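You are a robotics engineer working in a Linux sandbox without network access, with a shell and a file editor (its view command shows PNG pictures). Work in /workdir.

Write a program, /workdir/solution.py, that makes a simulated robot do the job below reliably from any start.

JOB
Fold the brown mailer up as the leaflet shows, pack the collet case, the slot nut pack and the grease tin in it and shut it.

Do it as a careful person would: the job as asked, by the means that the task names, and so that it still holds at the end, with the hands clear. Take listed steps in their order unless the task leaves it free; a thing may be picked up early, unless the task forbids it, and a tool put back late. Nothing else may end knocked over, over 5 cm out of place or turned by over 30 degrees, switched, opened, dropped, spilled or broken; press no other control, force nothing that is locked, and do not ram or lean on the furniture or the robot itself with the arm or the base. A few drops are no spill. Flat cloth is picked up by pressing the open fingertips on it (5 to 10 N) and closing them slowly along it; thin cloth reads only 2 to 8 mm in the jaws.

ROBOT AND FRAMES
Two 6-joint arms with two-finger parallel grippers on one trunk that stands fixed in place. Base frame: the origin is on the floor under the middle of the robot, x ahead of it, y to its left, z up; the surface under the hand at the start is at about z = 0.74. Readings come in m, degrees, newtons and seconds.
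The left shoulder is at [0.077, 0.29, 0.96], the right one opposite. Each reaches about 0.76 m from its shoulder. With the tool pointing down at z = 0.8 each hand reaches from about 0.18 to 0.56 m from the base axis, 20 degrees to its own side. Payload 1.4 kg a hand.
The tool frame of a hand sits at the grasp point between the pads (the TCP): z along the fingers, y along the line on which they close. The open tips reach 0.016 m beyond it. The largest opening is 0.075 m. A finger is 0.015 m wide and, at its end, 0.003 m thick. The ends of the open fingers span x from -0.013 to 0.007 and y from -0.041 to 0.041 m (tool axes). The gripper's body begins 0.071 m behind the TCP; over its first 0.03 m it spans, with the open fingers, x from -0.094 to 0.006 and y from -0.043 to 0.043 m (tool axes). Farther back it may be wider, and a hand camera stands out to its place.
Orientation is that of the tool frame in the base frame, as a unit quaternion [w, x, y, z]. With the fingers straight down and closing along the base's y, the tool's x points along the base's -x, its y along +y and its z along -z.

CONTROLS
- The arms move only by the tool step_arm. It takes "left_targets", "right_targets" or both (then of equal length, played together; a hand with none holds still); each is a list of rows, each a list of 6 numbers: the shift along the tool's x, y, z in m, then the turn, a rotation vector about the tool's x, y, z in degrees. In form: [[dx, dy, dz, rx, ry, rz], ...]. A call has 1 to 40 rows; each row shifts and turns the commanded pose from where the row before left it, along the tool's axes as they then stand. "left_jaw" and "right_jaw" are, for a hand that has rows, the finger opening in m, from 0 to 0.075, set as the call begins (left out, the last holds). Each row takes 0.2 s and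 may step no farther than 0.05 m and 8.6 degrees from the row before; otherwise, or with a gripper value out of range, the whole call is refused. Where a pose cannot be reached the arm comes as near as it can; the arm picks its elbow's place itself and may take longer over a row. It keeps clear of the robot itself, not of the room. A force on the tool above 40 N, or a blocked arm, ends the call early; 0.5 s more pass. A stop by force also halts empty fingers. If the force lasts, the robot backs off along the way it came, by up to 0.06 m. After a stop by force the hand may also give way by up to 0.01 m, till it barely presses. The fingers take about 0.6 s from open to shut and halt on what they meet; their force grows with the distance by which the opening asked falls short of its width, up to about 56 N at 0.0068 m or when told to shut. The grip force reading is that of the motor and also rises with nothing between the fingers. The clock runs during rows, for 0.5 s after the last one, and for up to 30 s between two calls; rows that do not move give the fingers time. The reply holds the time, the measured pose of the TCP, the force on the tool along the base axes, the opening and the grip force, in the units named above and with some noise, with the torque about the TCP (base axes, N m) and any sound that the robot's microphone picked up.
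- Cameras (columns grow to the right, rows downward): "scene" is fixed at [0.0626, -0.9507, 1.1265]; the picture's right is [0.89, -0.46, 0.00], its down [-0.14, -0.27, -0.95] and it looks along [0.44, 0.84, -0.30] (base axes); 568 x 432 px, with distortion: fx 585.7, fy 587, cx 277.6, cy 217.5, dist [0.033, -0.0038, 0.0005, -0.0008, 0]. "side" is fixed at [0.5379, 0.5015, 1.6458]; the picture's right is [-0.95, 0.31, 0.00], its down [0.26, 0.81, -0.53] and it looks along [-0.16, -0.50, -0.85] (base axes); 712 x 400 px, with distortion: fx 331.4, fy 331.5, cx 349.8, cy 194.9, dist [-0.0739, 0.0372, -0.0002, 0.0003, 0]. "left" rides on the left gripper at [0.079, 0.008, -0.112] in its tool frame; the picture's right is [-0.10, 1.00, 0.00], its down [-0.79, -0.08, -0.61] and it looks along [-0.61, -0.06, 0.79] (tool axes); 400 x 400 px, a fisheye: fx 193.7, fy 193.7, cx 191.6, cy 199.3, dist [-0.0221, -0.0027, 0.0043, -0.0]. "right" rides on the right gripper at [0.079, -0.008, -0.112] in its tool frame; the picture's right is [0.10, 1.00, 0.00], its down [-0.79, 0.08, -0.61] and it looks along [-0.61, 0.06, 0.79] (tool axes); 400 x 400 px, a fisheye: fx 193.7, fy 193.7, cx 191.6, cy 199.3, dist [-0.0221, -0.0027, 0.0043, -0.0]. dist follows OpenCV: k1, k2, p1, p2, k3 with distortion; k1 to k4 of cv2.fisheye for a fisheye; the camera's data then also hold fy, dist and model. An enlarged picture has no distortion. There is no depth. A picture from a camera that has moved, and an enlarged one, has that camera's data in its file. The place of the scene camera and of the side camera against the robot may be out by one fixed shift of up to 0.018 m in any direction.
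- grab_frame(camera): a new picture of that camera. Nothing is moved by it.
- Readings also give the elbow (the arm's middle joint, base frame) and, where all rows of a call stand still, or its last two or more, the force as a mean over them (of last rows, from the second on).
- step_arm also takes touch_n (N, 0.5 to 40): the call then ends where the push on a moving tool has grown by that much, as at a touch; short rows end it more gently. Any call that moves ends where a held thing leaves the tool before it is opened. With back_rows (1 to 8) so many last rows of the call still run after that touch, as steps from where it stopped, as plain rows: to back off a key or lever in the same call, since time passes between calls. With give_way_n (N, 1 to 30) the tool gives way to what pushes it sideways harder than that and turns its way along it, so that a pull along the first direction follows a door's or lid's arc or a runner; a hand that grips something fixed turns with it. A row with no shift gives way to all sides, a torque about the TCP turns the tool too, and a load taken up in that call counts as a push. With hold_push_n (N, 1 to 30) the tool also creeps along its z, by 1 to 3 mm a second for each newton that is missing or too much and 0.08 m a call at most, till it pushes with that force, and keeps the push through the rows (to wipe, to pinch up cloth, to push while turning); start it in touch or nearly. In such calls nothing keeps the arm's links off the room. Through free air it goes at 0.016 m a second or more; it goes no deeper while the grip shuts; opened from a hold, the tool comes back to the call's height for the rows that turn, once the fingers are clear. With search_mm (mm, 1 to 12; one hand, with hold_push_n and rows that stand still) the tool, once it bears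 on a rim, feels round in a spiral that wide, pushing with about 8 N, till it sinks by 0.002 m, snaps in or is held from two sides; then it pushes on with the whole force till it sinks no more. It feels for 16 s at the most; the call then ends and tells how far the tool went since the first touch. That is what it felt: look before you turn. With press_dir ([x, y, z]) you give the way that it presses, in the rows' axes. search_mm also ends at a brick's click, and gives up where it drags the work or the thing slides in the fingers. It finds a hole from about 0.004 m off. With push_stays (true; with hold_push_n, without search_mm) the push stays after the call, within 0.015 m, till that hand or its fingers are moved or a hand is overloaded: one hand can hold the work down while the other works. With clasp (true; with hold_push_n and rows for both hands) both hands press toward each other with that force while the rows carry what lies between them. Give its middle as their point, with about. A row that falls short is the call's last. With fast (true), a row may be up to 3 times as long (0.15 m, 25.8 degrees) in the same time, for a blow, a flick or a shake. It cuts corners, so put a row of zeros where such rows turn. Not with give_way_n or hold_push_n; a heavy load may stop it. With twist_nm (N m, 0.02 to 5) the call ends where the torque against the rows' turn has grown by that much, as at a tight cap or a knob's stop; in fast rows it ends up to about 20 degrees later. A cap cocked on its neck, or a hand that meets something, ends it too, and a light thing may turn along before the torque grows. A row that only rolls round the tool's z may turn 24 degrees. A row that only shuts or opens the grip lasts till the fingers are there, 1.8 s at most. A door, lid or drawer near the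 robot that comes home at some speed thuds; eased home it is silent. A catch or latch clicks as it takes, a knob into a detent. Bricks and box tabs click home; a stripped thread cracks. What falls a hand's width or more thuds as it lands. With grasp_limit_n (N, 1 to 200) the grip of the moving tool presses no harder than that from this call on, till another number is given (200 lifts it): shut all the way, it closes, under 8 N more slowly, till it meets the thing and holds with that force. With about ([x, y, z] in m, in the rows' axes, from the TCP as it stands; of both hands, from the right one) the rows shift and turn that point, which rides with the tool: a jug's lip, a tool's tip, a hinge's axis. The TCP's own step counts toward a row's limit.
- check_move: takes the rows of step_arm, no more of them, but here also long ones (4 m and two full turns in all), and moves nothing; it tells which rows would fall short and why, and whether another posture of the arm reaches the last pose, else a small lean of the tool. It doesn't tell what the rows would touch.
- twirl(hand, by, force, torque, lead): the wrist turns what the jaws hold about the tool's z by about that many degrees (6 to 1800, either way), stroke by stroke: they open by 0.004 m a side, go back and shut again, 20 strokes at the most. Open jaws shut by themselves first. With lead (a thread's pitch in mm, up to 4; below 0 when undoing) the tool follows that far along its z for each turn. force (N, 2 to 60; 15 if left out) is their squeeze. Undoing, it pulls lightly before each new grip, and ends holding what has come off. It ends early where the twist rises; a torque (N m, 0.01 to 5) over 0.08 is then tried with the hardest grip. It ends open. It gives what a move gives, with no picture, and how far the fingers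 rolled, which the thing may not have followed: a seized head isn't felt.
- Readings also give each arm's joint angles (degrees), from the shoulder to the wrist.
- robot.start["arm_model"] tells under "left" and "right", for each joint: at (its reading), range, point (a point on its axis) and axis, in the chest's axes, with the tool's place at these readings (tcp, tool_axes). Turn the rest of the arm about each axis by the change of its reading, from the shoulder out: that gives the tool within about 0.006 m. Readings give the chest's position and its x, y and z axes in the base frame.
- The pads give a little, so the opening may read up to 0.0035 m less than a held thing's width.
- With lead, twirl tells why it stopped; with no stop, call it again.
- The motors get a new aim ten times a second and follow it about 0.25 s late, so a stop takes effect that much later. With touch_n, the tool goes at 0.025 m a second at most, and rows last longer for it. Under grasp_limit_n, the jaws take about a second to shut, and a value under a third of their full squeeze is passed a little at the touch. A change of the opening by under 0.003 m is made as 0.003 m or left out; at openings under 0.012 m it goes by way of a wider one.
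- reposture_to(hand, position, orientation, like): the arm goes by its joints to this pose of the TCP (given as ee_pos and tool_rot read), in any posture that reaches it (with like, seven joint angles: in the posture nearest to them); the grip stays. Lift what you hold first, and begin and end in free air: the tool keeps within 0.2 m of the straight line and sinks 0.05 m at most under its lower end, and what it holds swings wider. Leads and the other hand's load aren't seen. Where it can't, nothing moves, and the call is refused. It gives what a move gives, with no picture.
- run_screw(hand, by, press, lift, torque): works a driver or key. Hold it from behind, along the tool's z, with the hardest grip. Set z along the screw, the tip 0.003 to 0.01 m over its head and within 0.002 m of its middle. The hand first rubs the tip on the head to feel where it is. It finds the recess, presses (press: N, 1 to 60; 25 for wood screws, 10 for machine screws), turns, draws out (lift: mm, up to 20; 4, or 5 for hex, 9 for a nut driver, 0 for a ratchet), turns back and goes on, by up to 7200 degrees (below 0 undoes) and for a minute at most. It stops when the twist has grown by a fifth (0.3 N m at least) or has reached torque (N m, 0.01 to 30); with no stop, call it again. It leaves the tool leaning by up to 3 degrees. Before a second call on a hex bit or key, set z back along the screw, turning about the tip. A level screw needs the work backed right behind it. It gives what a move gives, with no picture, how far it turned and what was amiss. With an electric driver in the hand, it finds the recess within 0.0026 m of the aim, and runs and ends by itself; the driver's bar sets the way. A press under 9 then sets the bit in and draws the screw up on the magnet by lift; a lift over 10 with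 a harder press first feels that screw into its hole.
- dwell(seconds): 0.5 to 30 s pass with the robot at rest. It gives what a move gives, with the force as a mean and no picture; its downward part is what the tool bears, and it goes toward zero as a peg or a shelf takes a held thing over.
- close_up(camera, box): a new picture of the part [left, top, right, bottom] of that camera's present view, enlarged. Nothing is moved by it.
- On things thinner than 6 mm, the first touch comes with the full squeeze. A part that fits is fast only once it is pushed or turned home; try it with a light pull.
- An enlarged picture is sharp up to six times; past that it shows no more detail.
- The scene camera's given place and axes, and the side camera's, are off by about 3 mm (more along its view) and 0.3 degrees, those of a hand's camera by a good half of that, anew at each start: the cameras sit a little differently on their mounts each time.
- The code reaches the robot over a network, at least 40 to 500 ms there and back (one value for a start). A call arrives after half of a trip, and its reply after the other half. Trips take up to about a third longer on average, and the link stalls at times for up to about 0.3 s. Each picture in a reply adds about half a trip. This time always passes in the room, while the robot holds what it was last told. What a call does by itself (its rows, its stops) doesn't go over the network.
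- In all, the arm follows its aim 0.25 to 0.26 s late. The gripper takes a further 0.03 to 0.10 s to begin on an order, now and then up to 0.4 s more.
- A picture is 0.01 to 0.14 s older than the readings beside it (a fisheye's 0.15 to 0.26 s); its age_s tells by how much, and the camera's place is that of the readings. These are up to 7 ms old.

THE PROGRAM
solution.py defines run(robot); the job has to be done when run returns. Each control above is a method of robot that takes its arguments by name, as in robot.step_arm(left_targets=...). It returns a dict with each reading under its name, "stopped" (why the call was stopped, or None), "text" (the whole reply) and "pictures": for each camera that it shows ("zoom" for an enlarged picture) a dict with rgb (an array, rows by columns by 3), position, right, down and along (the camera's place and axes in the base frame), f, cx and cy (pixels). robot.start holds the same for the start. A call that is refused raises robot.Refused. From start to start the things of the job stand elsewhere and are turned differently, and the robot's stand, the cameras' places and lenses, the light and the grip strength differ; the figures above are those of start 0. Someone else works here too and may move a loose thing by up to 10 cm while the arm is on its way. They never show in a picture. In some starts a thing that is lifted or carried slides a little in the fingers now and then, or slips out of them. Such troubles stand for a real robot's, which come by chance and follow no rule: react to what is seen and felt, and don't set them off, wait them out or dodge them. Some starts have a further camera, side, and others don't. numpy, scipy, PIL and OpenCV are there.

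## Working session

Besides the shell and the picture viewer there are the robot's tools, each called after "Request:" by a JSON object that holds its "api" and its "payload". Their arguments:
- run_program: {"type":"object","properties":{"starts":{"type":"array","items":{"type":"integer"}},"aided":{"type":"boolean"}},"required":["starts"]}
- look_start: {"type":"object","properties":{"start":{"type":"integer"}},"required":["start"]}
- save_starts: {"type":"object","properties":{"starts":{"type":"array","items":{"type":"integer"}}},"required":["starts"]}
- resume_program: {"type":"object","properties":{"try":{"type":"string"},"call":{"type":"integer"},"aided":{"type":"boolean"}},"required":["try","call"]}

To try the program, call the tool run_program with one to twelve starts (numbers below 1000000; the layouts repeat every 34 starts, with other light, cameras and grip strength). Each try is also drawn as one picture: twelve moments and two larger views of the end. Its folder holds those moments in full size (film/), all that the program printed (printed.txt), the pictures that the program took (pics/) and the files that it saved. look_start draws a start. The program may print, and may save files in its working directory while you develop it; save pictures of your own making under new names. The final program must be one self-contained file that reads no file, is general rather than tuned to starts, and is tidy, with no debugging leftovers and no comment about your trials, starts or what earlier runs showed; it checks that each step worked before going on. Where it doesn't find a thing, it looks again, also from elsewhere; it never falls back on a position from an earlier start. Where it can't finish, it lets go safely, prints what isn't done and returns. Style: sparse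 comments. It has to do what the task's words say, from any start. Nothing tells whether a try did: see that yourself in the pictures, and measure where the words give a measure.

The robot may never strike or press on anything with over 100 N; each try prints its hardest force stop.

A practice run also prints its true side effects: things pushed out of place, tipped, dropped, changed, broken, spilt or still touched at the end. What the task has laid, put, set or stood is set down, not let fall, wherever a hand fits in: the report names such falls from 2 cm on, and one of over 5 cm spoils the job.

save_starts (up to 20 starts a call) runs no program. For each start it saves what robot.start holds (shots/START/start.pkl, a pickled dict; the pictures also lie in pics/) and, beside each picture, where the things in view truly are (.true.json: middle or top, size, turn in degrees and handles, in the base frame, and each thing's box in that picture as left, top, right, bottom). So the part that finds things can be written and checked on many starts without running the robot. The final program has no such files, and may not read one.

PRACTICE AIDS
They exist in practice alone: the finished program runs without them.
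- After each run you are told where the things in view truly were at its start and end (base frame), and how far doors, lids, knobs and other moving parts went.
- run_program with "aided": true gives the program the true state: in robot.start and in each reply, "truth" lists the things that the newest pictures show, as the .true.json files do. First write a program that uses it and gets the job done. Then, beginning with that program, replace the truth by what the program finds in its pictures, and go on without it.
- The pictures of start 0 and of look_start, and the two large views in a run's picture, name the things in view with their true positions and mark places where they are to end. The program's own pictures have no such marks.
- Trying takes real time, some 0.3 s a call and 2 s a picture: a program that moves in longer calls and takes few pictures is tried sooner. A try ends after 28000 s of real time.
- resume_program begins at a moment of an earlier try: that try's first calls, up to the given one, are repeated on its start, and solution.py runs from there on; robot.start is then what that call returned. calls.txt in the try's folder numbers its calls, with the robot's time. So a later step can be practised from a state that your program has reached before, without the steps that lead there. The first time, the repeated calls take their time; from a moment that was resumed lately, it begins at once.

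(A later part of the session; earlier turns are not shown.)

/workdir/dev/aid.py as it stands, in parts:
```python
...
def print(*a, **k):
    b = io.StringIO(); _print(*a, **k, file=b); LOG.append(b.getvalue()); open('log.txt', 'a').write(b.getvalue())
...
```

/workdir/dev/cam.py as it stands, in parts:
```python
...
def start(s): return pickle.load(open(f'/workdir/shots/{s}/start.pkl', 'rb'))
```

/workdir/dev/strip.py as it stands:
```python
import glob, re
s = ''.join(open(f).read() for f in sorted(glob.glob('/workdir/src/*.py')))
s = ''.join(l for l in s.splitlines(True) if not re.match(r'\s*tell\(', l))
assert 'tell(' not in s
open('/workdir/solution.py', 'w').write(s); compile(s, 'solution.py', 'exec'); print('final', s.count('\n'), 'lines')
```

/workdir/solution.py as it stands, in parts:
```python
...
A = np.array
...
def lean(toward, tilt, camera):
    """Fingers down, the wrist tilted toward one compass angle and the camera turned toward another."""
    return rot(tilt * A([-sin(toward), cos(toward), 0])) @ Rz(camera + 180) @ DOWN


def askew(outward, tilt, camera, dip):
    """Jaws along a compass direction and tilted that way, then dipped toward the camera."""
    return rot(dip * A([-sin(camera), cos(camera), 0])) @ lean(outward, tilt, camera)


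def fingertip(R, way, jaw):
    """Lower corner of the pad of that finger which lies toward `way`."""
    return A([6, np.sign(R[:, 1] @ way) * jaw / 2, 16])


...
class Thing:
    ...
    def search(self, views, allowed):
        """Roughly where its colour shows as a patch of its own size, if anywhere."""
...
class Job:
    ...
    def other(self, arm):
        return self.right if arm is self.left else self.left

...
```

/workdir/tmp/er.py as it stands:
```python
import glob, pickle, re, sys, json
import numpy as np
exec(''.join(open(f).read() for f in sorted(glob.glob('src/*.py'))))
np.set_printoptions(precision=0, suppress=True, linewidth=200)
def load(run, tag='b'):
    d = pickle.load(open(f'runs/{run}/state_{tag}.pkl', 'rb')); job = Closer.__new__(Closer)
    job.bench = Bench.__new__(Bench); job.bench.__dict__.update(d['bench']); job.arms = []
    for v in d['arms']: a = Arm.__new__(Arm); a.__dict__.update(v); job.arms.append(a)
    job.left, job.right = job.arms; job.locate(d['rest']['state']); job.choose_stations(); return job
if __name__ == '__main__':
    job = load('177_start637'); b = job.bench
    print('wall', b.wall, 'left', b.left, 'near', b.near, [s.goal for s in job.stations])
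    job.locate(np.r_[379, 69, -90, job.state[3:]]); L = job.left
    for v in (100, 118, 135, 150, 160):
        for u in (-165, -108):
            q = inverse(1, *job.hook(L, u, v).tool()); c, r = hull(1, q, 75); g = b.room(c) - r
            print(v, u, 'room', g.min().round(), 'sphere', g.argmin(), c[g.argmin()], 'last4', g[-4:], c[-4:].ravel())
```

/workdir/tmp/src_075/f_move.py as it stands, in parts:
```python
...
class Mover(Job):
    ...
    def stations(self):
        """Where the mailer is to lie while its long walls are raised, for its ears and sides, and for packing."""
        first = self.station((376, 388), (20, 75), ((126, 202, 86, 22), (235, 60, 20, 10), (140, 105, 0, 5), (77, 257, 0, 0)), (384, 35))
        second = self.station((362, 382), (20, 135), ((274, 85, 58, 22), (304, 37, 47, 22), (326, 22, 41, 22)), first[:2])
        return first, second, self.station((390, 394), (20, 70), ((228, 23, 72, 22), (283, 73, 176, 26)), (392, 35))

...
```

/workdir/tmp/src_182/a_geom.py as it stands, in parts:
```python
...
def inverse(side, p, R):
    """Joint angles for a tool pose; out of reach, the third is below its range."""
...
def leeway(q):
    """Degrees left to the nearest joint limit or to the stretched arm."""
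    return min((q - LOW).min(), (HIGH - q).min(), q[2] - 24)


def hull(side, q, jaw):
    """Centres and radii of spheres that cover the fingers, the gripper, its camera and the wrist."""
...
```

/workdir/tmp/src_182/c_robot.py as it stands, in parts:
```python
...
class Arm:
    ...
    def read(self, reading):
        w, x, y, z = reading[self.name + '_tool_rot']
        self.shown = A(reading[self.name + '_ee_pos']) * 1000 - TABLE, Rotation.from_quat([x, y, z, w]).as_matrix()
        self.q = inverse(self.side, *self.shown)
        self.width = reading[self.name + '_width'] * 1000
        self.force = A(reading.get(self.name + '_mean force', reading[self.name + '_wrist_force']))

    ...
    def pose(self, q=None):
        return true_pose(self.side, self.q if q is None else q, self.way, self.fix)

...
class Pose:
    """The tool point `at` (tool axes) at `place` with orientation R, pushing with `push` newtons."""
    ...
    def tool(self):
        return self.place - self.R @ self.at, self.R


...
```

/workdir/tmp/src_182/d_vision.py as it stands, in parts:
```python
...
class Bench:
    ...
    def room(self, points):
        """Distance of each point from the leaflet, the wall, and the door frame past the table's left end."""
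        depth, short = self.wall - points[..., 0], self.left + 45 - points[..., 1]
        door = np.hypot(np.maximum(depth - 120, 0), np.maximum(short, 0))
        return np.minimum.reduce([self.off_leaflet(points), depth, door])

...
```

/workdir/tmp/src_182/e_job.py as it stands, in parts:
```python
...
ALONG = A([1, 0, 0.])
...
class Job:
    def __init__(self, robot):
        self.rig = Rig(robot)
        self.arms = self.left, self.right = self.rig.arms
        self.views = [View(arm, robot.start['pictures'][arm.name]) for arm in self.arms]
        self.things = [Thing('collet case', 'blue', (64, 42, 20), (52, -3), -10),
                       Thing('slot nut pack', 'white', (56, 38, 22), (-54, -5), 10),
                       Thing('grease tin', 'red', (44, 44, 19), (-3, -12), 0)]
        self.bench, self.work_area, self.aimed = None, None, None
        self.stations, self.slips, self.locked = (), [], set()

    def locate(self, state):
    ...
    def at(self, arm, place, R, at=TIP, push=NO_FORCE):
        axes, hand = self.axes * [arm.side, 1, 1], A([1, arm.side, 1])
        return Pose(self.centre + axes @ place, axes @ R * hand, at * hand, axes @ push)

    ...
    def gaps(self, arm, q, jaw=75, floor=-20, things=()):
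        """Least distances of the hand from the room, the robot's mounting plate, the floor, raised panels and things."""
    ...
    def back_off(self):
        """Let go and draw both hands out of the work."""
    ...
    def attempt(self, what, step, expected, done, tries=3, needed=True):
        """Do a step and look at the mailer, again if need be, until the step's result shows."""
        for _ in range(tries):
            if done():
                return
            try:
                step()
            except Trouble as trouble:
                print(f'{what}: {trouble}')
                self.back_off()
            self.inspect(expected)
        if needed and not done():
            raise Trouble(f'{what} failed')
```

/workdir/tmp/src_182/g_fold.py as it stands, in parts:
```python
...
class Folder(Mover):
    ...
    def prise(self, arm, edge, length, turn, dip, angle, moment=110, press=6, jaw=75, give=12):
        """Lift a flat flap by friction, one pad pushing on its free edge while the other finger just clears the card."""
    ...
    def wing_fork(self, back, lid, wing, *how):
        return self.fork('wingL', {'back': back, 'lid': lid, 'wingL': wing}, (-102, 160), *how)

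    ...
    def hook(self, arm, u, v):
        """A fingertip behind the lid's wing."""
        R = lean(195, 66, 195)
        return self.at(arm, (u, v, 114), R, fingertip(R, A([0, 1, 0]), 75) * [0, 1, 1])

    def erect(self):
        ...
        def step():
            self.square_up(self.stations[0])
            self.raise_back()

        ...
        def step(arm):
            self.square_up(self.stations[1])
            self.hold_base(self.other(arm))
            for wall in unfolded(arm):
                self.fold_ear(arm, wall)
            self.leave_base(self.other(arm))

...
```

```bash
cd /workdir; grep -h -B3 -A2 "blocked" runs/161_start378/log.txt runs/170_start440/log.txt | cut -c1-150; sed -n '/def prise/,/def fold_ear(/p' src/g_fold.py | sed -n 1,125p | grep -v "tell(" | awk '/def raise_front/{skip=1} /def raise_back/{skip=0} /def hold_base/{skip=1} !skip'; sed -n 8,11p src/g_fold.py; sed -n '/== saved f/,/== saved b/p' runs/170_start444/log.txt 2>/dev/null | cut -c1-120 | head -16
```

```text
shutting the lid: a pose is out of reach
  [864] near left sphere 13 -38
  [864] text: left hand would fall short: row 1, 2, 3, 4, 5 (row 1: joint 4 at its end (1 is at the shoulder); short by 0.041 m and 6.0 degrees; no cl
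  [865] stopped: stopped in row 1 (left hand): the arm was blocked (forearm on something outside); the commanded pose is now th
  [866] near left sphere 13 -40
  [867] text: hardest press of base, trunk or arm so far: 410 N
--
  [45] stopped: stopped in row 15 (right hand): the arm was blocked; the commanded pose is now the measured one
[72] good [1, 1, 1, 1, 1, 1, 1, 1, 1, 1, 1, 1, 1, 1, 1, 1, 1, 1, 1, 1, 1, 1] | 420,22 y-67.6 t0 
[72] seen [418.9  16.  -68.6] err [-1.1 -6.  -0.9] 
    def prise(self, arm, edge, length, turn, dip, angle, moment=110, press=6, jaw=75, give=12):
        """Lift a flat flap by friction, one pad pushing on its free edge while the other finger just clears the card."""
        edge = A([*edge, 0.])
        crease = edge + ALONG * length

        def lying(gap, height=0, inward=0, down=0):
            return self.at(arm, edge - ALONG * gap + UP * height, R, at, ALONG * inward - UP * down)

        def arc(a, radius=length, press=0., torque=0.):
            out, up = UP * sin(a) - ALONG * cos(a), UP * cos(a) + ALONG * sin(a)
            return self.at(arm, crease + out * radius, R, at, torque * up - press * out)

        def lift(angles):
            self.rig.move(arm, *(arc(a, length, press, moment / length * min(1, a / give)) for a in angles), speed=40)
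            along, _, up = self.local(arm, at) - crease
            return np.degrees(np.arctan2(up, -along)), np.hypot(along, up)

        for clearance in (9.5, 6, 14):
            R = Rz(turn) @ askew(180, np.degrees(clearance / jaw), -90, dip)
            at = fingertip(R, -ALONG, jaw)
            self.travel({arm: lying(12, 35)}, {arm: jaw})
            self.rig.move(arm, lying(12, 10), rest=0)
            self.rig.move(arm, lying(12), lying(11, 0, 0, 3.5), lying(0, 0, 2, 3.5), lying(0, 0, press + 1, 3), speed=25)
            now, radius = lift((8, 16, 24))
            if radius > length - 13:
                break
            self.rig.move(arm, arc(35, radius), lying(12, 35), speed=50)
        else:
            raise Trouble('the finger slips off the edge')
        now, radius = lift(np.arange(32, angle + 1, 8))
        if now < angle - 3:
            now, radius = lift([min(2 * angle - now, angle + 16)])
        self.rig.move(arm, arc(now - 3), arc(now - 10, length + 16), arc(now - 10, length + 36), speed=40)
        if now > angle + 9:
            raise Trouble('the finger slips off the edge')

    def fork(self, panel, angles, spot, skew, push=0, down=0):
        """The left jaws on both faces of a flap, the fingers turned by `skew` in its plane."""
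        pose = self.on_panel(self.left, panel, angles, (*spot, 0), aim((cos(skew), sin(skew), 0), A([0, -1, 0])), TIP, UP * push)
        pose.push -= UP * down
        return pose

    def wing_fork(self, back, lid, wing, *how):
        return self.fork('wingL', {'back': back, 'lid': lid, 'wingL': wing}, (-102, 160), *how)

    def ear_fork(self, front, ear, skew, *how):
        """The fingers turn about the middle of their pads, 9 mm behind the tips."""
        return self.fork('front earL', {'front': front, 'front earL': ear}, (9 * cos(skew) - 117, 9 * sin(skew) - 80), skew, *how)

    def pinch(self, fork, wall):
        """Slip one finger under a raised flap and shut the other on it."""
        def pose(out, height):
            return Pose(fork.place + self.axes @ (-out, 0, height), fork.R)

        rig, arm = self.rig, self.left
        jaw, height = np.interp(wall, (0, 25), (32, 40)), np.interp(wall, (0, 25), (6.5, 3))
        self.travel({arm: pose(40, 30)}, {arm: jaw})
        rig.move(arm, pose(40, height + .5), speed=40)
        rig.settle(arm)
        rig.move(arm, pose(0, height), speed=40)
        rig.grip(arm, 0)
        self.still_pinched(arm)

    def still_pinched(self, arm):
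        if not 1 < arm.width < 5:
            raise Trouble('the card is not between the fingers')

    def raise_back(self):
        """Take the lid by its left wing and roll it up, and the back wall with it."""
        rig, (L, R), back = self.rig, self.arms, max(self.angles['back'], 0)
        start, stages = partway(BACK_ROLL, back * (back > 6))
        if back < 10:
            self.hold(R, -45, 162, lean(232, 36, -80), 12)
            if self.angles['wingL'] < 20:
                self.prise(L, (-125.8, 168), 44, 0, 22, 40)
            self.pinch(self.wing_fork(*BACK_ROLL[0]), 0)
            self.shift(R, UP * 80, rest=0)
        self.hold(R, -50, 0, lean(188, 45, 195), 14, 70)
        if back >= 10:
            self.pinch(self.wing_fork(back, self.angles['lid'], *start[2:4]), back)
        rig.move(L, *(self.wing_fork(*stage) for stage in stages), speed=50)
        self.still_pinched(L)
        self.shift(R, (0, 0, 30), (-170, -20, 30), rest=0)
        rig.move(L, *(self.wing_fork(*stage) for stage in BACK_OVER), speed=50)
        self.still_pinched(L)
        rig.wait(14)
        rig.move(L, *(self.wing_fork(*stage) for stage in BACK_UPRIGHT), speed=50)
        rig.grip(L, 30)
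        self.shift(L, (-60, -10, 25))

    def fold_ear(self, arm, wall):
# Back wall, lid, its wing, skew of the fingers, push, downward push.
BACK_ROLL = ((0, 0, 33, 20, 0, 0), (25, 3, 25, 5, 2, 0), (60, 4, 15, -15, 2, 0), (84, 4, 5, -23, 1.5, 0), (84, 4, 5, -23, 1, 3.5))
BACK_OVER = ((100, 4, 0, -27, 1, 4), (115, 2, -3, -27, 0, 4), (128, 3, -5, -27, 0, 4), (141, 4, -5, -27, 0, 5))
BACK_UPRIGHT = ((120, 0, -5, -27, 0, 2), (100, 0, -3, -27, 0, 1), (88, -2, 0, -27, 0, 0))
== saved f at call 180 t=238
[188] hold -45 162 12 at [-47 155  -4] F [  0   1 -12] w0.0 | 385,43 y-87.5 t0 wingR=1
  [191] near left sphere 13 -18
  [193] near left sphere 13 -18
  [195] near left sphere 13 -18
  [197] near left sphere 13 -17
[198] prised 14 r40/44 at [-121  162    9] F [5 0 1] w75.1 | 385,43 y-87.5 t0 wingL=16
  [199] near left sphere 13 -17
[200] prised 28 r40/44 at [-117  162   19] F [6 0 0] w75.1 | 385,43 y-87.5 t0 wingL=29
  [201] near left sphere 13 -17
[202] prised 40 r40/44 at [-113  162   26] F [6 1 0] w75.1 | 385,43 y-87.6 t0 wingL=40
  [203] near left sphere 13 -19
[204] let go | 385,43 y-87.7 t0 wingL=16
  [205] near left sphere 13 -20
  [207] near left sphere 13 -29
  [209] near left sphere 13 -7
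```

```bash
cd /workdir; cat > tmp/er3.py <<'E'
exec(open('tmp/er.py').read().split("if __name__")[0])
runs = {}
for d in sorted(glob.glob('runs/1[6-7][0-9]_start*/state_f.pkl')): runs[int(re.findall(r'start(\d+)', d)[0]) % 34] = d.split('/')[1]
def info(job, pose, jaw=32):
    q = inverse(1, *pose.tool()); c, r = hull(1, q, jaw); g = job.bench.room(c) - r; i = g.argmin()
    return f"{g.min():.0f}{'w' if abs(job.bench.wall - c[i, 0] - r[i] - g[i]) < .1 else 'd'}{i}/{leeway(q):.0f}"
for k in (1, 2, 4, 6, 7, 8, 25):
    job = load(runs[k], 'f'); L = job.left; s = job.state; out = []
    for skew in (20, 28, 36):
        f = job.wing_fork(0, 0, 33, skew, 0, 0)
        out.append([info(job, Pose(f.place + job.axes @ (-o, 0, h), f.R)) for o, h in ((40, 30), (40, 7), (0, 6.5))])
    print(k, s[:3], job.stations[0].goal[:2], job.bench.wall, job.bench.left, *(' '.join(o) + ' |' for o in out))
E
python3 tmp/er3.py
```

```text
1 [379.  34. -90.] [376.  35.] 635.0 410.0 -7w13/34 -7w13/34 -2w13/37 | 29w13/38 29w13/38 33w13/41 | 52w3/43 52w3/43 52w3/47 |
2 [378.  38. -89.] [376.  35.] 635.0 400.0 2w13/34 2w13/34 5w13/37 | 37w13/38 37w13/38 40w13/42 | 58w8/43 58w8/43 57w8/46 |
4 [375.  38. -88.] [376.  35.] 630.0 460.0 5w13/34 5w13/34 8w13/37 | 40w13/38 40w13/38 43w8/42 | 59w8/44 59w8/44 58w8/44 |
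6 [380.  37. -90.] [376.  35.] 640.0 365.0 0w13/34 0w13/34 4w13/37 | 26d13/38 26d13/38 39w13/41 | 34d13/43 34d13/43 58w8/47 |
7 [376.  35. -90.] [376.  35.] 630.0 515.0 -7w13/34 -7w13/34 -3w13/37 | 28w13/38 28w13/38 32w13/41 | 51w3/43 51w3/43 51w3/47 |
8 [379.  75. -90.] [376.  75.] 645.0 560.0 0w13/32 0w13/32 4w13/34 | 35w13/34 35w13/34 39w13/38 | 62w3/39 62w3/39 62w3/43 |
25 [380.  40. -88.] [376.  35.] 640.0 355.0 2d13/34 2d13/34 13w13/37 | 8d13/38 8d13/38 49w8/42 | 19d13/44 19d13/44 63d13/45 |
```

```bash
cd /workdir; python3 - <<'E'
def sub(p, old, new):
    s = open(p).read(); assert s.count(old) == 1, old; open(p, 'w').write(s.replace(old, new))
sub('src/g_fold.py', '''        """A fingertip behind the lid's wing."""
        R = lean(195, 66, 195)
        return self.at(arm, (u, v, 114), R, fingertip(R, A([0, 1, 0]), 75) * [0, 1, 1])
''', '''        """A fingertip behind the lid's wing, the hand steeper where its wrist would come near the room."""
        leans = (lean(195, tilt, 195) for tilt in (66, 52, 40))
        poses = (self.at(arm, (u, v, 114), R, fingertip(R, A([0, 1, 0]), 75) * [0, 1, 1]) for R in leans)
        return max(poses, key=lambda pose: min(self.room(arm, pose), 15))
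''')
sub('src/g_fold.py', '''                self.prise(L, (-125.8, 168), 44, 0, 22, 40)
''', '''                dip = np.interp(self.bench.wall - self.centre[0], (255, 285), (30, 22))
                self.prise(L, (-125.8, 168), 44, 0, dip, 40)
''')
sub('src/e_job.py', '''        self.stations, self.slips, self.locked = (), [], set()
''', '''        self.stations, self.slips, self.blocked, self.locked = (), [], [], set()
''')
sub('src/e_job.py', '''        """Do a step and look at the mailer, again if need be, until the step's result shows."""
        for _ in range(tries):
            if done():
                return
            try:
                step()
            except Trouble as trouble:
                print(f'{what}: {trouble}')
                self.back_off()
''', '''        """Do a step and look at the mailer, again if need be, until its result shows or it has twice blocked an arm."""
        for _ in range(tries):
            if done():
                return
            if self.blocked.count(what) > 1:
                break
            try:
                step()
            except Trouble as trouble:
                print(f'{what}: {trouble}')
                if 'blocked' in str(trouble):
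                    self.blocked.append(what)
                self.back_off()
''')
E
cat > tmp/er4.py <<'E'
exec(open('tmp/er3.py').read().split("for k in (1, 2")[0])
for k in (1, 2, 7, 8, 25):
    job = load(runs[k], 'f'); out = []
    for dip in (22, 26, 30, 34):
        R = askew(180, np.degrees(9.5 / 75), -90, dip); p = job.at(job.left, (-140, 168, 25), R, fingertip(R, -ALONG, 75))
        out.append(info(job, p, 75) + ' ' + str(job.gaps(job.left, inverse(1, *p.tool()))[1:]))
    print(k, round(job.bench.wall - job.centre[0]), *out)
E
python3 tmp/er4.py; echo "def run(robot): play(robot, 'safbe')" > dev/x11.py; dev/b.sh dev/x11.py
```

```text
1 256 -12w13/52 [250.  45. 103.] 3w13/59 [243.  45.  93.] 19w13/66 [237.  45.  83.] 35w13/72 [231.  45.  73.]
2 257 -8w13/55 [246.  45. 103.] 7w13/62 [239.  45.  92.] 23w13/68 [233.  45.  82.] 39w13/74 [227.  45.  72.]
7 254 -13w13/54 [246.  45. 104.] 2w13/61 [239.  45.  93.] 18w13/67 [233.  45.  83.] 34w13/73 [227.  45.  73.]
8 266 -4w13/57 [250.  45. 105.] 12w13/64 [243.  45.  94.] 28w13/70 [237.  45.  84.] 44w13/75 [231.  45.  74.]
25 260 -3w13/56 [245.  45. 105.] 13w13/62 [238.  45.  94.] 28w13/69 [232.  45.  84.] 44w13/74 [226.  45.  74.]
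ok
```

Request:
{"api": "run_program", "payload": {"starts": [671,637,648,681,653,650], "aided": true}}

```text
start 671: the program ran to its end; ended at 584 s after 380 calls; force stops 0; side effects: none; picture: runs/185_start671/film.png
truly, at the start (base frame, m): brown mailer middle [0.367, -0.035, 0.741], turned -25.0 degrees; collet case middle [0.222, -0.348, 0.75], turned -17.0 degrees; brown mailer inside top [0.369, -0.031, 0.743], turned -25.0 degrees; slot nut pack middle [0.253, -0.206, 0.751], turned -170.0 degrees; grease tin middle [0.238, 0.28, 0.749], turned -63.0 degrees; brown mailer left outer wall middle [0.259, 0.017, 0.741], turned to -0.0 degrees (shut 90.0, open 0.0); brown mailer left wall top middle [0.232, 0.029, 0.741], turned to 0.0 degrees (shut 90.0, open 0.0); brown mailer left back ear middle [0.299, 0.085, 0.741], turned to 0.0 degrees (shut 90.0, open 0.0); brown mailer left inner wall middle [0.206, 0.042, 0.741], turned to 0.0 degrees (shut 90.0, open 0.0); brown mailer left front ear middle [0.231, -0.058, 0.741], turned to -0.0 degrees (shut 90.0, open 0.0); brown mailer left lid wing middle [0.345, 0.154, 0.741], turned to 0.0 degrees (shut 90.0, open 0.0); brown mailer back wall middle [0.402, 0.038, 0.741], turned to -0.0 degrees (shut 90.0, open 0.0); brown mailer front wall middle [0.333, -0.107, 0.741], turned to 0.0 degrees (shut 90.0, open 0.0); brown mailer lid middle [0.436, 0.109, 0.741], turned to -0.0 degrees (shut 90.0, open 0.0); brown mailer right front ear middle [0.436, -0.155, 0.741], turned to -0.0 degrees (shut 90.0, open 0.0); brown mailer tuck flap middle [0.468, 0.177, 0.741], turned to -0.0 degrees (shut 90.0, open 0.0)
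truly, at the end (base frame, m): brown mailer middle [0.377, 0.071, 0.741], turned -87.0 degrees; collet case middle [0.222, -0.348, 0.75], turned -17.0 degrees; brown mailer inside top [0.381, 0.071, 0.743], turned -87.0 degrees; slot nut pack middle [0.253, -0.206, 0.751], turned -170.0 degrees; grease tin middle [0.238, 0.28, 0.749], turned -63.0 degrees; brown mailer right lid wing middle [0.453, -0.027, 0.847], turned to 0.9 degrees (shut 90.0, open 0.0); brown mailer left lid wing middle [0.442, 0.175, 0.847], turned to 5.0 degrees (shut 90.0, open 0.0); brown mailer left inner wall middle [0.369, 0.25, 0.743], turned to -0.0 degrees (shut 90.0, open 0.0); brown mailer right inner wall middle [0.386, -0.108, 0.743], turned to 0.2 degrees (shut 90.0, open 0.0); brown mailer left wall top middle [0.37, 0.221, 0.742], turned to 0.2 degrees (shut 90.0, open 0.0); brown mailer left front ear middle [0.34, 0.16, 0.769], turned to 87.9 degrees (shut 90.0, open 0.0); brown mailer right back ear middle [0.417, -0.022, 0.77], turned to 77.1 degrees (shut 90.0, open 0.0); brown mailer left back ear middle [0.408, 0.167, 0.77], turned to 79.7 degrees (shut 90.0, open 0.0); brown mailer right wall top middle [0.384, -0.079, 0.742], turned to 0.3 degrees (shut 90.0, open 0.0); brown mailer tuck flap middle [0.46, 0.075, 0.92], turned to 0.2 degrees (shut 90.0, open 0.0); brown mailer left outer wall middle [0.372, 0.191, 0.742], turned to 0.7 degrees (shut 90.0, open 0.0)
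truly, parts that move: brown mailer left outer wall turns from 90 (shut) to 0 (open) degrees: -0 at the start, -0 to 0.9 on the way, 0.7 at the end; brown mailer left wall top turns from 90 (shut) to 0 (open) degrees: 0 at the start, -0.3 to 0.2 on the way, 0.2 at the end; brown mailer left back ear turns from 90 (shut) to 0 (open) degrees: 0 at the start, -4 to 135.2 on the way, 79.7 at the end; brown mailer left inner wall turns from 90 (shut) to 0 (open) degrees: 0 at the start, -0.2 to 0 on the way, -0 at the end; brown mailer left front ear turns from 90 (shut) to 0 (open) degrees: -0 at the start, -5.6 to 148.3 on the way, 87.9 at the end; brown mailer left lid wing turns from 90 (shut) to 0 (open) degrees: 0 at the start, -6.3 to 39.2 on the way, 5 at the end; brown mailer back wall turns from 90 (shut) to 0 (open) degrees: -0 at the start, -0.1 to 89.9 on the way, 80.4 at the end; brown mailer front wall turns from 90 (shut) to 0 (open) degrees: 0 at the start, -0.1 to 139.5 on the way, 83.4 at the end
[372] erect | 377,71 y-87.2 t0 back=80
[380] seen [375.4  73.3 -86.9] err [-1.6  2.3  0.4] feL=88/77 beL=80/76
== saved e at call 380 t=583

start 637: the program ran to its end; ended at 597 s after 486 calls; force stops 0; side effects: none; picture: runs/185_start637/film.png
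truly, at the start (base frame, m): brown mailer middle [0.367, -0.035, 0.741], turned -25.0 degrees; collet case middle [0.222, -0.348, 0.75], turned -17.0 degrees; brown mailer inside top [0.369, -0.031, 0.743], turned -25.0 degrees; slot nut pack middle [0.253, -0.206, 0.751], turned -170.0 degrees; grease tin middle [0.238, 0.28, 0.749], turned -63.0 degrees; brown mailer left back ear middle [0.299, 0.085, 0.741], turned to 0.0 degrees (shut 90.0, open 0.0); brown mailer left wall top middle [0.232, 0.029, 0.741], turned to 0.0 degrees (shut 90.0, open 0.0); brown mailer left outer wall middle [0.259, 0.017, 0.741], turned to -0.0 degrees (shut 90.0, open 0.0); brown mailer front wall middle [0.333, -0.107, 0.741], turned to 0.0 degrees (shut 90.0, open 0.0); brown mailer left inner wall middle [0.206, 0.042, 0.741], turned to 0.0 degrees (shut 90.0, open 0.0); brown mailer right front ear middle [0.436, -0.155, 0.741], turned to -0.0 degrees (shut 90.0, open 0.0); brown mailer left lid wing middle [0.345, 0.154, 0.741], turned to 0.0 degrees (shut 90.0, open 0.0); brown mailer left front ear middle [0.231, -0.058, 0.741], turned to -0.0 degrees (shut 90.0, open 0.0); brown mailer back wall middle [0.402, 0.038, 0.741], turned to -0.0 degrees (shut 90.0, open 0.0); brown mailer lid middle [0.436, 0.109, 0.741], turned to -0.0 degrees (shut 90.0, open 0.0); brown mailer right outer wall middle [0.476, -0.086, 0.741], turned to -0.0 degrees (shut 90.0, open 0.0)
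truly, at the end (base frame, m): brown mailer middle [0.372, 0.08, 0.741], turned -88.0 degrees; collet case middle [0.222, -0.348, 0.75], turned -17.0 degrees; brown mailer inside top [0.376, 0.081, 0.743], turned -88.0 degrees; slot nut pack middle [0.253, -0.206, 0.751], turned -170.0 degrees; grease tin middle [0.238, 0.28, 0.749], turned -63.0 degrees; brown mailer right lid wing middle [0.445, -0.018, 0.847], turned to 1.1 degrees (shut 90.0, open 0.0); brown mailer left lid wing middle [0.437, 0.184, 0.847], turned to 4.3 degrees (shut 90.0, open 0.0); brown mailer left inner wall middle [0.365, 0.259, 0.743], turned to -0.1 degrees (shut 90.0, open 0.0); brown mailer left wall top middle [0.366, 0.23, 0.742], turned to 0.1 degrees (shut 90.0, open 0.0); brown mailer left front ear middle [0.335, 0.17, 0.769], turned to 87.1 degrees (shut 90.0, open 0.0); brown mailer right inner wall middle [0.378, -0.099, 0.743], turned to -0.0 degrees (shut 90.0, open 0.0); brown mailer right back ear middle [0.41, -0.014, 0.77], turned to 76.9 degrees (shut 90.0, open 0.0); brown mailer left back ear middle [0.404, 0.176, 0.77], turned to 79.0 degrees (shut 90.0, open 0.0); brown mailer right wall top middle [0.377, -0.069, 0.742], turned to 0.1 degrees (shut 90.0, open 0.0); brown mailer tuck flap middle [0.453, 0.083, 0.92], turned to 0.3 degrees (shut 90.0, open 0.0); brown mailer left outer wall middle [0.367, 0.2, 0.742], turned to 0.7 degrees (shut 90.0, open 0.0)
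truly, parts that move: brown mailer left back ear turns from 90 (shut) to 0 (open) degrees: 0 at the start, -4.3 to 133 on the way, 79 at the end; brown mailer left wall top turns from 90 (shut) to 0 (open) degrees: 0 at the start, -0.5 to 0.1 on the way, 0.1 at the end; brown mailer left outer wall turns from 90 (shut) to 0 (open) degrees: -0 at the start, -0 to 1 on the way, 0.7 at the end; brown mailer front wall turns from 90 (shut) to 0 (open) degrees: 0 at the start, -0.1 to 139.6 on the way, 83 at the end; brown mailer left inner wall turns from 90 (shut) to 0 (open) degrees: 0 at the start, -0.4 to 0.1 on the way, -0.1 at the end; brown mailer right front ear turns from 90 (shut) to 0 (open) degrees: -0 at the start, -10.2 to 142.7 on the way, 84.2 at the end; brown mailer left lid wing turns from 90 (shut) to 0 (open) degrees: 0 at the start, -6.8 to 39.9 on the way, 4.3 at the end; brown mailer left front ear turns from 90 (shut) to 0 (open) degrees: -0 at the start, -5.7 to 147.1 on the way, 87.1 at the end
[478] erect | 372,80 y-88.0 t0 back=80
[486] seen [369.   82.3 -87.7] err [-3.   2.3  0.2] feL=87/75 beL=79/74
== saved e at call 486 t=597

start 648: the program ran to its end; ended at 422 s after 319 calls; force stops 0; side effects: none; picture: runs/185_start648/film.png
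truly, at the start (base frame, m): brown mailer middle [0.283, -0.072, 0.741], turned -112.0 degrees; collet case middle [0.224, -0.449, 0.75], turned -112.0 degrees; brown mailer inside top [0.287, -0.074, 0.743], turned -112.0 degrees; slot nut pack middle [0.312, -0.319, 0.751], turned -54.0 degrees; grease tin middle [0.291, 0.329, 0.749], turned 121.0 degrees; brown mailer front wall middle [0.209, -0.042, 0.741], turned to 0.0 degrees (shut 90.0, open 0.0); brown mailer left outer wall middle [0.328, 0.039, 0.741], turned to -0.0 degrees (shut 90.0, open 0.0); brown mailer right inner wall middle [0.217, -0.238, 0.741], turned to 0.0 degrees (shut 90.0, open 0.0); brown mailer left front ear middle [0.252, 0.063, 0.741], turned to -0.0 degrees (shut 90.0, open 0.0); brown mailer right wall top middle [0.227, -0.211, 0.741], turned to 0.0 degrees (shut 90.0, open 0.0); brown mailer right back ear middle [0.315, -0.207, 0.741], turned to 0.0 degrees (shut 90.0, open 0.0); brown mailer left wall top middle [0.339, 0.067, 0.741], turned to 0.0 degrees (shut 90.0, open 0.0); brown mailer right outer wall middle [0.239, -0.184, 0.741], turned to -0.0 degrees (shut 90.0, open 0.0); brown mailer back wall middle [0.358, -0.102, 0.741], turned to -0.0 degrees (shut 90.0, open 0.0); brown mailer left back ear middle [0.399, 0.004, 0.741], turned to 0.0 degrees (shut 90.0, open 0.0); brown mailer left inner wall middle [0.35, 0.094, 0.741], turned to 0.0 degrees (shut 90.0, open 0.0)
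truly, at the end (base frame, m): brown mailer middle [0.381, 0.079, 0.741], turned -85.0 degrees; collet case middle [0.224, -0.449, 0.75], turned -112.0 degrees; brown mailer inside top [0.385, 0.079, 0.743], turned -85.0 degrees; slot nut pack middle [0.312, -0.319, 0.751], turned -54.0 degrees; grease tin middle [0.291, 0.329, 0.749], turned 121.0 degrees; brown mailer right lid wing middle [0.459, -0.016, 0.847], turned to 1.2 degrees (shut 90.0, open 0.0); brown mailer left lid wing middle [0.441, 0.185, 0.847], turned to 5.0 degrees (shut 90.0, open 0.0); brown mailer left inner wall middle [0.366, 0.257, 0.742], turned to -0.3 degrees (shut 90.0, open 0.0); brown mailer right inner wall middle [0.395, -0.1, 0.742], turned to -0.1 degrees (shut 90.0, open 0.0); brown mailer right back ear middle [0.424, -0.012, 0.77], turned to 79.2 degrees (shut 90.0, open 0.0); brown mailer left wall top middle [0.368, 0.228, 0.742], turned to -0.1 degrees (shut 90.0, open 0.0); brown mailer left back ear middle [0.408, 0.177, 0.77], turned to 76.7 degrees (shut 90.0, open 0.0); brown mailer tuck flap middle [0.462, 0.086, 0.92], turned to 0.2 degrees (shut 90.0, open 0.0); brown mailer left front ear middle [0.339, 0.167, 0.769], turned to 87.8 degrees (shut 90.0, open 0.0); brown mailer right wall top middle [0.393, -0.07, 0.742], turned to 0.0 degrees (shut 90.0, open 0.0); brown mailer left outer wall middle [0.371, 0.199, 0.742], turned to 0.6 degrees (shut 90.0, open 0.0)
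truly, parts that move: brown mailer front wall turns from 90 (shut) to 0 (open) degrees: 0 at the start, 0 to 139.4 on the way, 82.6 at the end; brown mailer left outer wall turns from 90 (shut) to 0 (open) degrees: -0 at the start, -0 to 0.8 on the way, 0.6 at the end; brown mailer right inner wall turns from 90 (shut) to 0 (open) degrees: 0 at the start, -0.1 to 0.3 on the way, -0.1 at the end; brown mailer left front ear turns from 90 (shut) to 0 (open) degrees: -0 at the start, -4.2 to 148.2 on the way, 87.8 at the end; brown mailer right wall top turns from 90 (shut) to 0 (open) degrees: 0 at the start, 0 to 0.8 on the way, 0 at the end; brown mailer right back ear turns from 90 (shut) to 0 (open) degrees: 0 at the start, -1.3 to 134.3 on the way, 79.2 at the end; brown mailer left wall top turns from 90 (shut) to 0 (open) degrees: 0 at the start, -0.5 to 0 on the way, -0.1 at the end; brown mailer right outer wall turns from 90 (shut) to 0 (open) degrees: -0 at the start, -0 to 2.5 on the way, 0.7 at the end
[313] erect | 381,79 y-85.3 t0 back=80
[319] seen [372.4  72.8 -86. ] err [-8.6 -6.2 -0.8] feL=88/79
== saved e at call 319 t=422

start 681: the program ran to its end; ended at 473 s after 343 calls; force stops 0; side effects: none; picture: runs/185_start681/film.png
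truly, at the start (base frame, m): brown mailer middle [0.347, -0.02, 0.741], turned -66.0 degrees; collet case middle [0.295, -0.468, 0.75], turned 141.0 degrees; brown mailer inside top [0.351, -0.019, 0.743], turned -66.0 degrees; slot nut pack middle [0.256, -0.348, 0.751], turned 100.0 degrees; grease tin middle [0.246, 0.261, 0.749], turned -39.0 degrees; brown mailer front wall middle [0.274, -0.053, 0.741], turned to 0.0 degrees (shut 90.0, open 0.0); brown mailer left front ear middle [0.229, 0.051, 0.741], turned to -0.0 degrees (shut 90.0, open 0.0); brown mailer left outer wall middle [0.298, 0.089, 0.741], turned to -0.0 degrees (shut 90.0, open 0.0); brown mailer left wall top middle [0.286, 0.117, 0.741], turned to 0.0 degrees (shut 90.0, open 0.0); brown mailer left inner wall middle [0.274, 0.143, 0.741], turned to 0.0 degrees (shut 90.0, open 0.0); leaflet middle [0.465, -0.536, 0.873], turned -90.0 degrees; brown mailer back wall middle [0.421, 0.012, 0.741], turned to -0.0 degrees (shut 90.0, open 0.0); brown mailer left back ear middle [0.373, 0.115, 0.741], turned to 0.0 degrees (shut 90.0, open 0.0); brown mailer right front ear middle [0.321, -0.156, 0.741], turned to -0.0 degrees (shut 90.0, open 0.0); brown mailer right inner wall middle [0.42, -0.184, 0.741], turned to 0.0 degrees (shut 90.0, open 0.0); brown mailer right outer wall middle [0.396, -0.13, 0.741], turned to -0.0 degrees (shut 90.0, open 0.0)
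truly, at the end (base frame, m): brown mailer middle [0.381, 0.083, 0.741], turned -87.0 degrees; collet case middle [0.295, -0.468, 0.75], turned 141.0 degrees; brown mailer inside top [0.385, 0.083, 0.743], turned -87.0 degrees; slot nut pack middle [0.256, -0.348, 0.751], turned 100.0 degrees; grease tin middle [0.246, 0.261, 0.749], turned -39.0 degrees; brown mailer right lid wing middle [0.457, -0.014, 0.847], turned to 1.2 degrees (shut 90.0, open 0.0); brown mailer left lid wing middle [0.444, 0.188, 0.847], turned to 4.2 degrees (shut 90.0, open 0.0); brown mailer left inner wall middle [0.371, 0.262, 0.742], turned to -0.3 degrees (shut 90.0, open 0.0); brown mailer right inner wall middle [0.391, -0.096, 0.743], turned to 0.3 degrees (shut 90.0, open 0.0); brown mailer right back ear middle [0.422, -0.01, 0.77], turned to 77.8 degrees (shut 90.0, open 0.0); brown mailer left wall top middle [0.372, 0.232, 0.742], turned to -0.1 degrees (shut 90.0, open 0.0); brown mailer left back ear middle [0.411, 0.179, 0.77], turned to 80.1 degrees (shut 90.0, open 0.0); brown mailer tuck flap middle [0.462, 0.087, 0.92], turned to 0.3 degrees (shut 90.0, open 0.0); brown mailer right wall top middle [0.39, -0.067, 0.742], turned to 0.5 degrees (shut 90.0, open 0.0); brown mailer left front ear middle [0.342, 0.172, 0.769], turned to 86.7 degrees (shut 90.0, open 0.0); brown mailer left outer wall middle [0.374, 0.203, 0.742], turned to 0.7 degrees (shut 90.0, open 0.0)
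truly, parts that move: brown mailer front wall turns from 90 (shut) to 0 (open) degrees: 0 at the start, 0 to 139.6 on the way, 82.8 at the end; brown mailer left front ear turns from 90 (shut) to 0 (open) degrees: -0 at the start, -5.5 to 146.3 on the way, 86.7 at the end; brown mailer left outer wall turns from 90 (shut) to 0 (open) degrees: -0 at the start, -0 to 0.9 on the way, 0.7 at the end; brown mailer left wall top turns from 90 (shut) to 0 (open) degrees: 0 at the start, -0.4 to 0 on the way, -0.1 at the end; brown mailer left inner wall turns from 90 (shut) to 0 (open) degrees: 0 at the start, -0.3 to 0 on the way, -0.3 at the end; brown mailer back wall turns from 90 (shut) to 0 (open) degrees: -0 at the start, -0 to 89.5 on the way, 89.5 at the end; brown mailer left back ear turns from 90 (shut) to 0 (open) degrees: 0 at the start, -4.7 to 135.8 on the way, 80.1 at the end; brown mailer right front ear turns from 90 (shut) to 0 (open) degrees: -0 at the start, -10.3 to 144.8 on the way, 85.7 at the end
[337] erect | 381,83 y-86.9 t0 back=81
[343] seen [373.2  82.9 -86.2] err [-7.8 -0.1  0.7] feL=87/74
== saved e at call 343 t=473

start 653: the program ran to its end; ended at 593 s after 394 calls; force stops 0; side effects: none; picture: runs/185_start653/film.png
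truly, at the start (base frame, m): brown mailer middle [0.259, 0.145, 0.741], turned -93.0 degrees; collet case middle [0.298, -0.142, 0.75], turned 0.0 degrees; brown mailer inside top [0.263, 0.145, 0.743], turned -93.0 degrees; slot nut pack middle [0.473, -0.068, 0.751], turned -118.0 degrees; grease tin middle [0.419, 0.348, 0.749], turned -87.0 degrees; brown mailer right wall top middle [0.251, -0.004, 0.741], turned to 0.0 degrees (shut 90.0, open 0.0); brown mailer right inner wall middle [0.25, -0.034, 0.741], turned to 0.0 degrees (shut 90.0, open 0.0); brown mailer right outer wall middle [0.253, 0.025, 0.741], turned to -0.0 degrees (shut 90.0, open 0.0); brown mailer right back ear middle [0.332, 0.028, 0.741], turned to 0.0 degrees (shut 90.0, open 0.0); brown mailer right front ear middle [0.174, 0.036, 0.741], turned to -0.0 degrees (shut 90.0, open 0.0); brown mailer left back ear middle [0.344, 0.254, 0.741], turned to 0.0 degrees (shut 90.0, open 0.0); brown mailer left wall top middle [0.267, 0.295, 0.741], turned to 0.0 degrees (shut 90.0, open 0.0); brown mailer left inner wall middle [0.268, 0.324, 0.741], turned to 0.0 degrees (shut 90.0, open 0.0); brown mailer left outer wall middle [0.265, 0.265, 0.741], turned to -0.0 degrees (shut 90.0, open 0.0); brown mailer right lid wing middle [0.414, 0.036, 0.741], turned to 0.0 degrees (shut 90.0, open 0.0); brown mailer left lid wing middle [0.425, 0.238, 0.741], turned to 0.0 degrees (shut 90.0, open 0.0)
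truly, at the end (base frame, m): brown mailer middle [0.388, 0.094, 0.741], turned -89.0 degrees; collet case middle [0.295, -0.398, 0.75], turned 67.0 degrees; brown mailer inside top [0.392, 0.094, 0.743], turned -89.0 degrees; slot nut pack middle [0.258, -0.277, 0.751], turned -112.0 degrees; grease tin middle [0.424, 0.439, 0.749], turned -87.0 degrees; brown mailer left lid wing middle [0.455, 0.196, 0.847], turned to 6.4 degrees (shut 90.0, open 0.0); brown mailer right lid wing middle [0.46, -0.006, 0.847], turned to 0.8 degrees (shut 90.0, open 0.0); brown mailer tuck flap middle [0.469, 0.095, 0.92], turned to 0.1 degrees (shut 90.0, open 0.0); brown mailer right inner wall middle [0.392, -0.085, 0.743], turned to 0.1 degrees (shut 90.0, open 0.0); brown mailer left back ear middle [0.422, 0.188, 0.77], turned to 80.7 degrees (shut 90.0, open 0.0); brown mailer right back ear middle [0.426, 0.0, 0.77], turned to 78.3 degrees (shut 90.0, open 0.0); brown mailer left inner wall middle [0.385, 0.273, 0.743], turned to -0.0 degrees (shut 90.0, open 0.0); brown mailer right wall top middle [0.391, -0.056, 0.742], turned to 0.3 degrees (shut 90.0, open 0.0); brown mailer left wall top middle [0.386, 0.244, 0.742], turned to 0.2 degrees (shut 90.0, open 0.0); brown mailer lid middle [0.459, 0.095, 0.846], turned to 0.9 degrees (shut 90.0, open 0.0); brown mailer right outer wall middle [0.391, -0.026, 0.742], turned to 0.5 degrees (shut 90.0, open 0.0)
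truly, parts that move: brown mailer right wall top turns from 90 (shut) to 0 (open) degrees: 0 at the start, -0.3 to 0.3 on the way, 0.3 at the end; brown mailer right inner wall turns from 90 (shut) to 0 (open) degrees: 0 at the start, -0.3 to 0.1 on the way, 0.1 at the end; brown mailer right outer wall turns from 90 (shut) to 0 (open) degrees: -0 at the start, -0 to 2.2 on the way, 0.5 at the end; brown mailer right back ear turns from 90 (shut) to 0 (open) degrees: 0 at the start, -1.1 to 132.7 on the way, 78.3 at the end; brown mailer right front ear turns from 90 (shut) to 0 (open) degrees: -0 at the start, -9.9 to 144.6 on the way, 85.7 at the end; brown mailer left back ear turns from 90 (shut) to 0 (open) degrees: 0 at the start, -4.7 to 136.6 on the way, 80.7 at the end; brown mailer left wall top turns from 90 (shut) to 0 (open) degrees: 0 at the start, -0.4 to 0.2 on the way, 0.2 at the end; brown mailer left inner wall turns from 90 (shut) to 0 (open) degrees: 0 at the start, -0.3 to 0 on the way, -0 at the end
[388] erect | 388,94 y-89.2 t0 back=81
[394] seen [376.2 104.7 -87.3] err [-11.8  10.7   1.5] 
== saved e at call 394 t=592

start 650: the program ran to its end; ended at 693 s after 532 calls; force stops 0; side effects: none; picture: runs/185_start650/film.png
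truly, at the start (base frame, m): brown mailer middle [0.405, 0.03, 0.741], turned 28.0 degrees; collet case middle [0.373, -0.226, 0.75], turned 2.0 degrees; brown mailer inside top [0.403, 0.033, 0.743], turned 28.0 degrees; slot nut pack middle [0.225, -0.219, 0.751], turned 157.0 degrees; grease tin middle [0.267, 0.38, 0.749], turned -174.0 degrees; brown mailer back wall middle [0.367, 0.101, 0.741], turned to -0.0 degrees (shut 90.0, open 0.0); brown mailer lid middle [0.33, 0.17, 0.741], turned to -0.0 degrees (shut 90.0, open 0.0); brown mailer left lid wing middle [0.24, 0.124, 0.741], turned to 0.0 degrees (shut 90.0, open 0.0); brown mailer left back ear middle [0.267, 0.046, 0.741], turned to 0.0 degrees (shut 90.0, open 0.0); brown mailer tuck flap middle [0.294, 0.237, 0.741], turned to -0.0 degrees (shut 90.0, open 0.0); brown mailer left front ear middle [0.342, -0.093, 0.741], turned to -0.0 degrees (shut 90.0, open 0.0); brown mailer right lid wing middle [0.419, 0.219, 0.741], turned to 0.0 degrees (shut 90.0, open 0.0); brown mailer left outer wall middle [0.299, -0.027, 0.741], turned to -0.0 degrees (shut 90.0, open 0.0); brown mailer right back ear middle [0.468, 0.153, 0.741], turned to 0.0 degrees (shut 90.0, open 0.0); brown mailer left wall top middle [0.272, -0.041, 0.741], turned to 0.0 degrees (shut 90.0, open 0.0); brown mailer left inner wall middle [0.246, -0.054, 0.741], turned to 0.0 degrees (shut 90.0, open 0.0)
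truly, at the end (base frame, m): brown mailer middle [0.39, 0.1, 0.741], turned -88.0 degrees; collet case middle [0.265, -0.353, 0.75], turned 69.0 degrees; brown mailer inside top [0.394, 0.101, 0.743], turned -88.0 degrees; slot nut pack middle [0.225, -0.219, 0.751], turned 157.0 degrees; grease tin middle [0.267, 0.38, 0.749], turned -174.0 degrees; brown mailer left lid wing middle [0.455, 0.204, 0.847], turned to 4.2 degrees (shut 90.0, open 0.0); brown mailer right lid wing middle [0.464, 0.002, 0.847], turned to 1.2 degrees (shut 90.0, open 0.0); brown mailer right inner wall middle [0.397, -0.079, 0.743], turned to 0.2 degrees (shut 90.0, open 0.0); brown mailer right back ear middle [0.429, 0.008, 0.77], turned to 80.3 degrees (shut 90.0, open 0.0); brown mailer tuck flap middle [0.471, 0.104, 0.92], turned to 0.1 degrees (shut 90.0, open 0.0); brown mailer left back ear middle [0.421, 0.196, 0.77], turned to 79.2 degrees (shut 90.0, open 0.0); brown mailer right wall top middle [0.396, -0.049, 0.742], turned to 0.3 degrees (shut 90.0, open 0.0); brown mailer left inner wall middle [0.382, 0.279, 0.742], turned to -0.3 degrees (shut 90.0, open 0.0); brown mailer left wall top middle [0.383, 0.25, 0.742], turned to -0.2 degrees (shut 90.0, open 0.0); brown mailer right outer wall middle [0.395, -0.019, 0.742], turned to 0.6 degrees (shut 90.0, open 0.0); brown mailer right front ear middle [0.36, 0.007, 0.769], turned to 84.0 degrees (shut 90.0, open 0.0)
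truly, parts that move: brown mailer back wall turns from 90 (shut) to 0 (open) degrees: -0 at the start, -0 to 89.6 on the way, 80.4 at the end; brown mailer lid turns from 90 (shut) to 0 (open) degrees: -0 at the start, -1.3 to 5.9 on the way, 1 at the end; brown mailer left lid wing turns from 90 (shut) to 0 (open) degrees: 0 at the start, -6.4 to 40.1 on the way, 4.2 at the end; brown mailer left back ear turns from 90 (shut) to 0 (open) degrees: 0 at the start, -3.9 to 134.3 on the way, 79.2 at the end; brown mailer tuck flap turns from 90 (shut) to 0 (open) degrees: -0 at the start, -0 to 0.1 on the way, 0.1 at the end; brown mailer left front ear turns from 90 (shut) to 0 (open) degrees: -0 at the start, -4.3 to 145.7 on the way, 86.4 at the end; brown mailer right lid wing turns from 90 (shut) to 0 (open) degrees: 0 at the start, 0 to 1.4 on the way, 1.2 at the end; brown mailer left outer wall turns from 90 (shut) to 0 (open) degrees: -0 at the start, -0.1 to 0.8 on the way, 0.7 at the end
[524] erect | 390,100 y-87.5 t0 back=80
[532] seen [376.9 105.  -86.9] err [-13.1   5.    0.9] feR=84/78
== saved e at call 532 t=692
```

```bash
cd /workdir
for s in 671 637 648 681 653 650; do echo "== $s"; python3 - $s <<'E'
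import sys, re
L = open(f'/workdir/runs/185_start{sys.argv[1]}/log.txt').read().split('\n'); stage = '-'; worst = {}; other = []
for l in L:
    m = re.match(r'== saved (\w)', l)
    if m: stage = m[1]
    m = re.search(r'near (\w+) sphere (\d+) (-?\d+)', l)
    if m: worst[stage] = min(worst.get(stage, (99,)), (int(m[3]), m[1][0] + m[2], l.split()[0]))
    if 'stopped' in l or re.match(r'[a-z].*: ', l) or 'hardest' in l: other.append(l[:70])
pr = [re.search(r'prised (\S+) (\S+)', l).groups() for l in L[next(i for i, l in enumerate(L) if 'saved f' in l):next(i for i, l in enumerate(L) if 'saved b' in l)] if 'prised' in l]
print(' least room after stage:', worst, '| prised', pr, '|', other)
E
done; python3 dev/strip.py; awk 'length>130' solution.py | wc -l; diff tmp/final_182.py solution.py
```

```text
== 671
 least room after stage: {'f': (-4, 'l13', '[206]')} | prised [('19', 'r41/44'), ('32', 'r41/44'), ('40', 'r41/44')] | []
== 637
 least room after stage: {'s': (5, 'r13', '[170]'), 'f': (-1, 'l13', '[273]')} | prised [('16', 'r40/44'), ('27', 'r40/44'), ('42', 'r41/44')] | ['bringing the mailer into place: a finger slips off the edge', 'bringing the mailer into place: a finger slips off the edge', 'bringing the mailer into place: a finger slips off the edge']
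== 648
 least room after stage: {'f': (-8, 'l13', '[175]')} | prised [('12', 'r40/44'), ('26', 'r40/44'), ('38', 'r40/44')] | []
== 681
 least room after stage: {'f': (-22, 'l13', '[201]')} | prised [('16', 'r40/44'), ('31', 'r40/44'), ('34', 'r40/44')] | ['raising the front wall: the finger slips off the edge']
== 653
 least room after stage: {'s': (5, 'r13', '[132]'), 'f': (-12, 'l13', '[252]')} | prised [('15', 'r40/44'), ('27', 'r40/44'), ('43', 'r40/44')] | []
== 650
 least room after stage: {'f': (-3, 'l13', '[392]')} | prised [('101', 'r22/44'), ('15', 'r40/44'), ('31', 'r40/44'), ('41', 'r40/44')] | ['bringing the mailer into place: a finger slips off the edge', 'bringing the mailer into place: a finger slips off the edge', 'bringing the mailer into place: a finger slips off the edge', 'bringing the mailer into place: a finger slips off the edge']
final 2051 lines
0
841c841
<         self.stations, self.slips, self.locked = (), [], set()
---
>         self.stations, self.slips, self.blocked, self.locked = (), [], [], set()
1021c1021
<         """Do a step and look at the mailer, again if need be, until the step's result shows."""
---
>         """Do a step and look at the mailer, again if need be, until its result shows or it has twice blocked an arm."""
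1024a1025,1026
>             if self.blocked.count(what) > 1:
>                 break
1028a1031,1032
>                 if 'blocked' in str(trouble):
>                     self.blocked.append(what)
1543c1547,1548
<                 self.prise(L, (-125.8, 168), 44, 0, 22, 40)
---
>                 dip = np.interp(self.bench.wall - self.centre[0], (255, 285), (30, 22))
>                 self.prise(L, (-125.8, 168), 44, 0, dip, 40)
1582,1584c1587,1590
<         """A fingertip behind the lid's wing."""
<         R = lean(195, 66, 195)
<         return self.at(arm, (u, v, 114), R, fingertip(R, A([0, 1, 0]), 75) * [0, 1, 1])
---
>         """A fingertip behind the lid's wing, the hand steeper where its wrist would come near the room."""
>         leans = (lean(195, tilt, 195) for tilt in (66, 52, 40))
>         poses = (self.at(arm, (u, v, 114), R, fingertip(R, A([0, 1, 0]), 75) * [0, 1, 1]) for R in leans)
>         return max(poses, key=lambda pose: min(self.room(arm, pose), 15))
```

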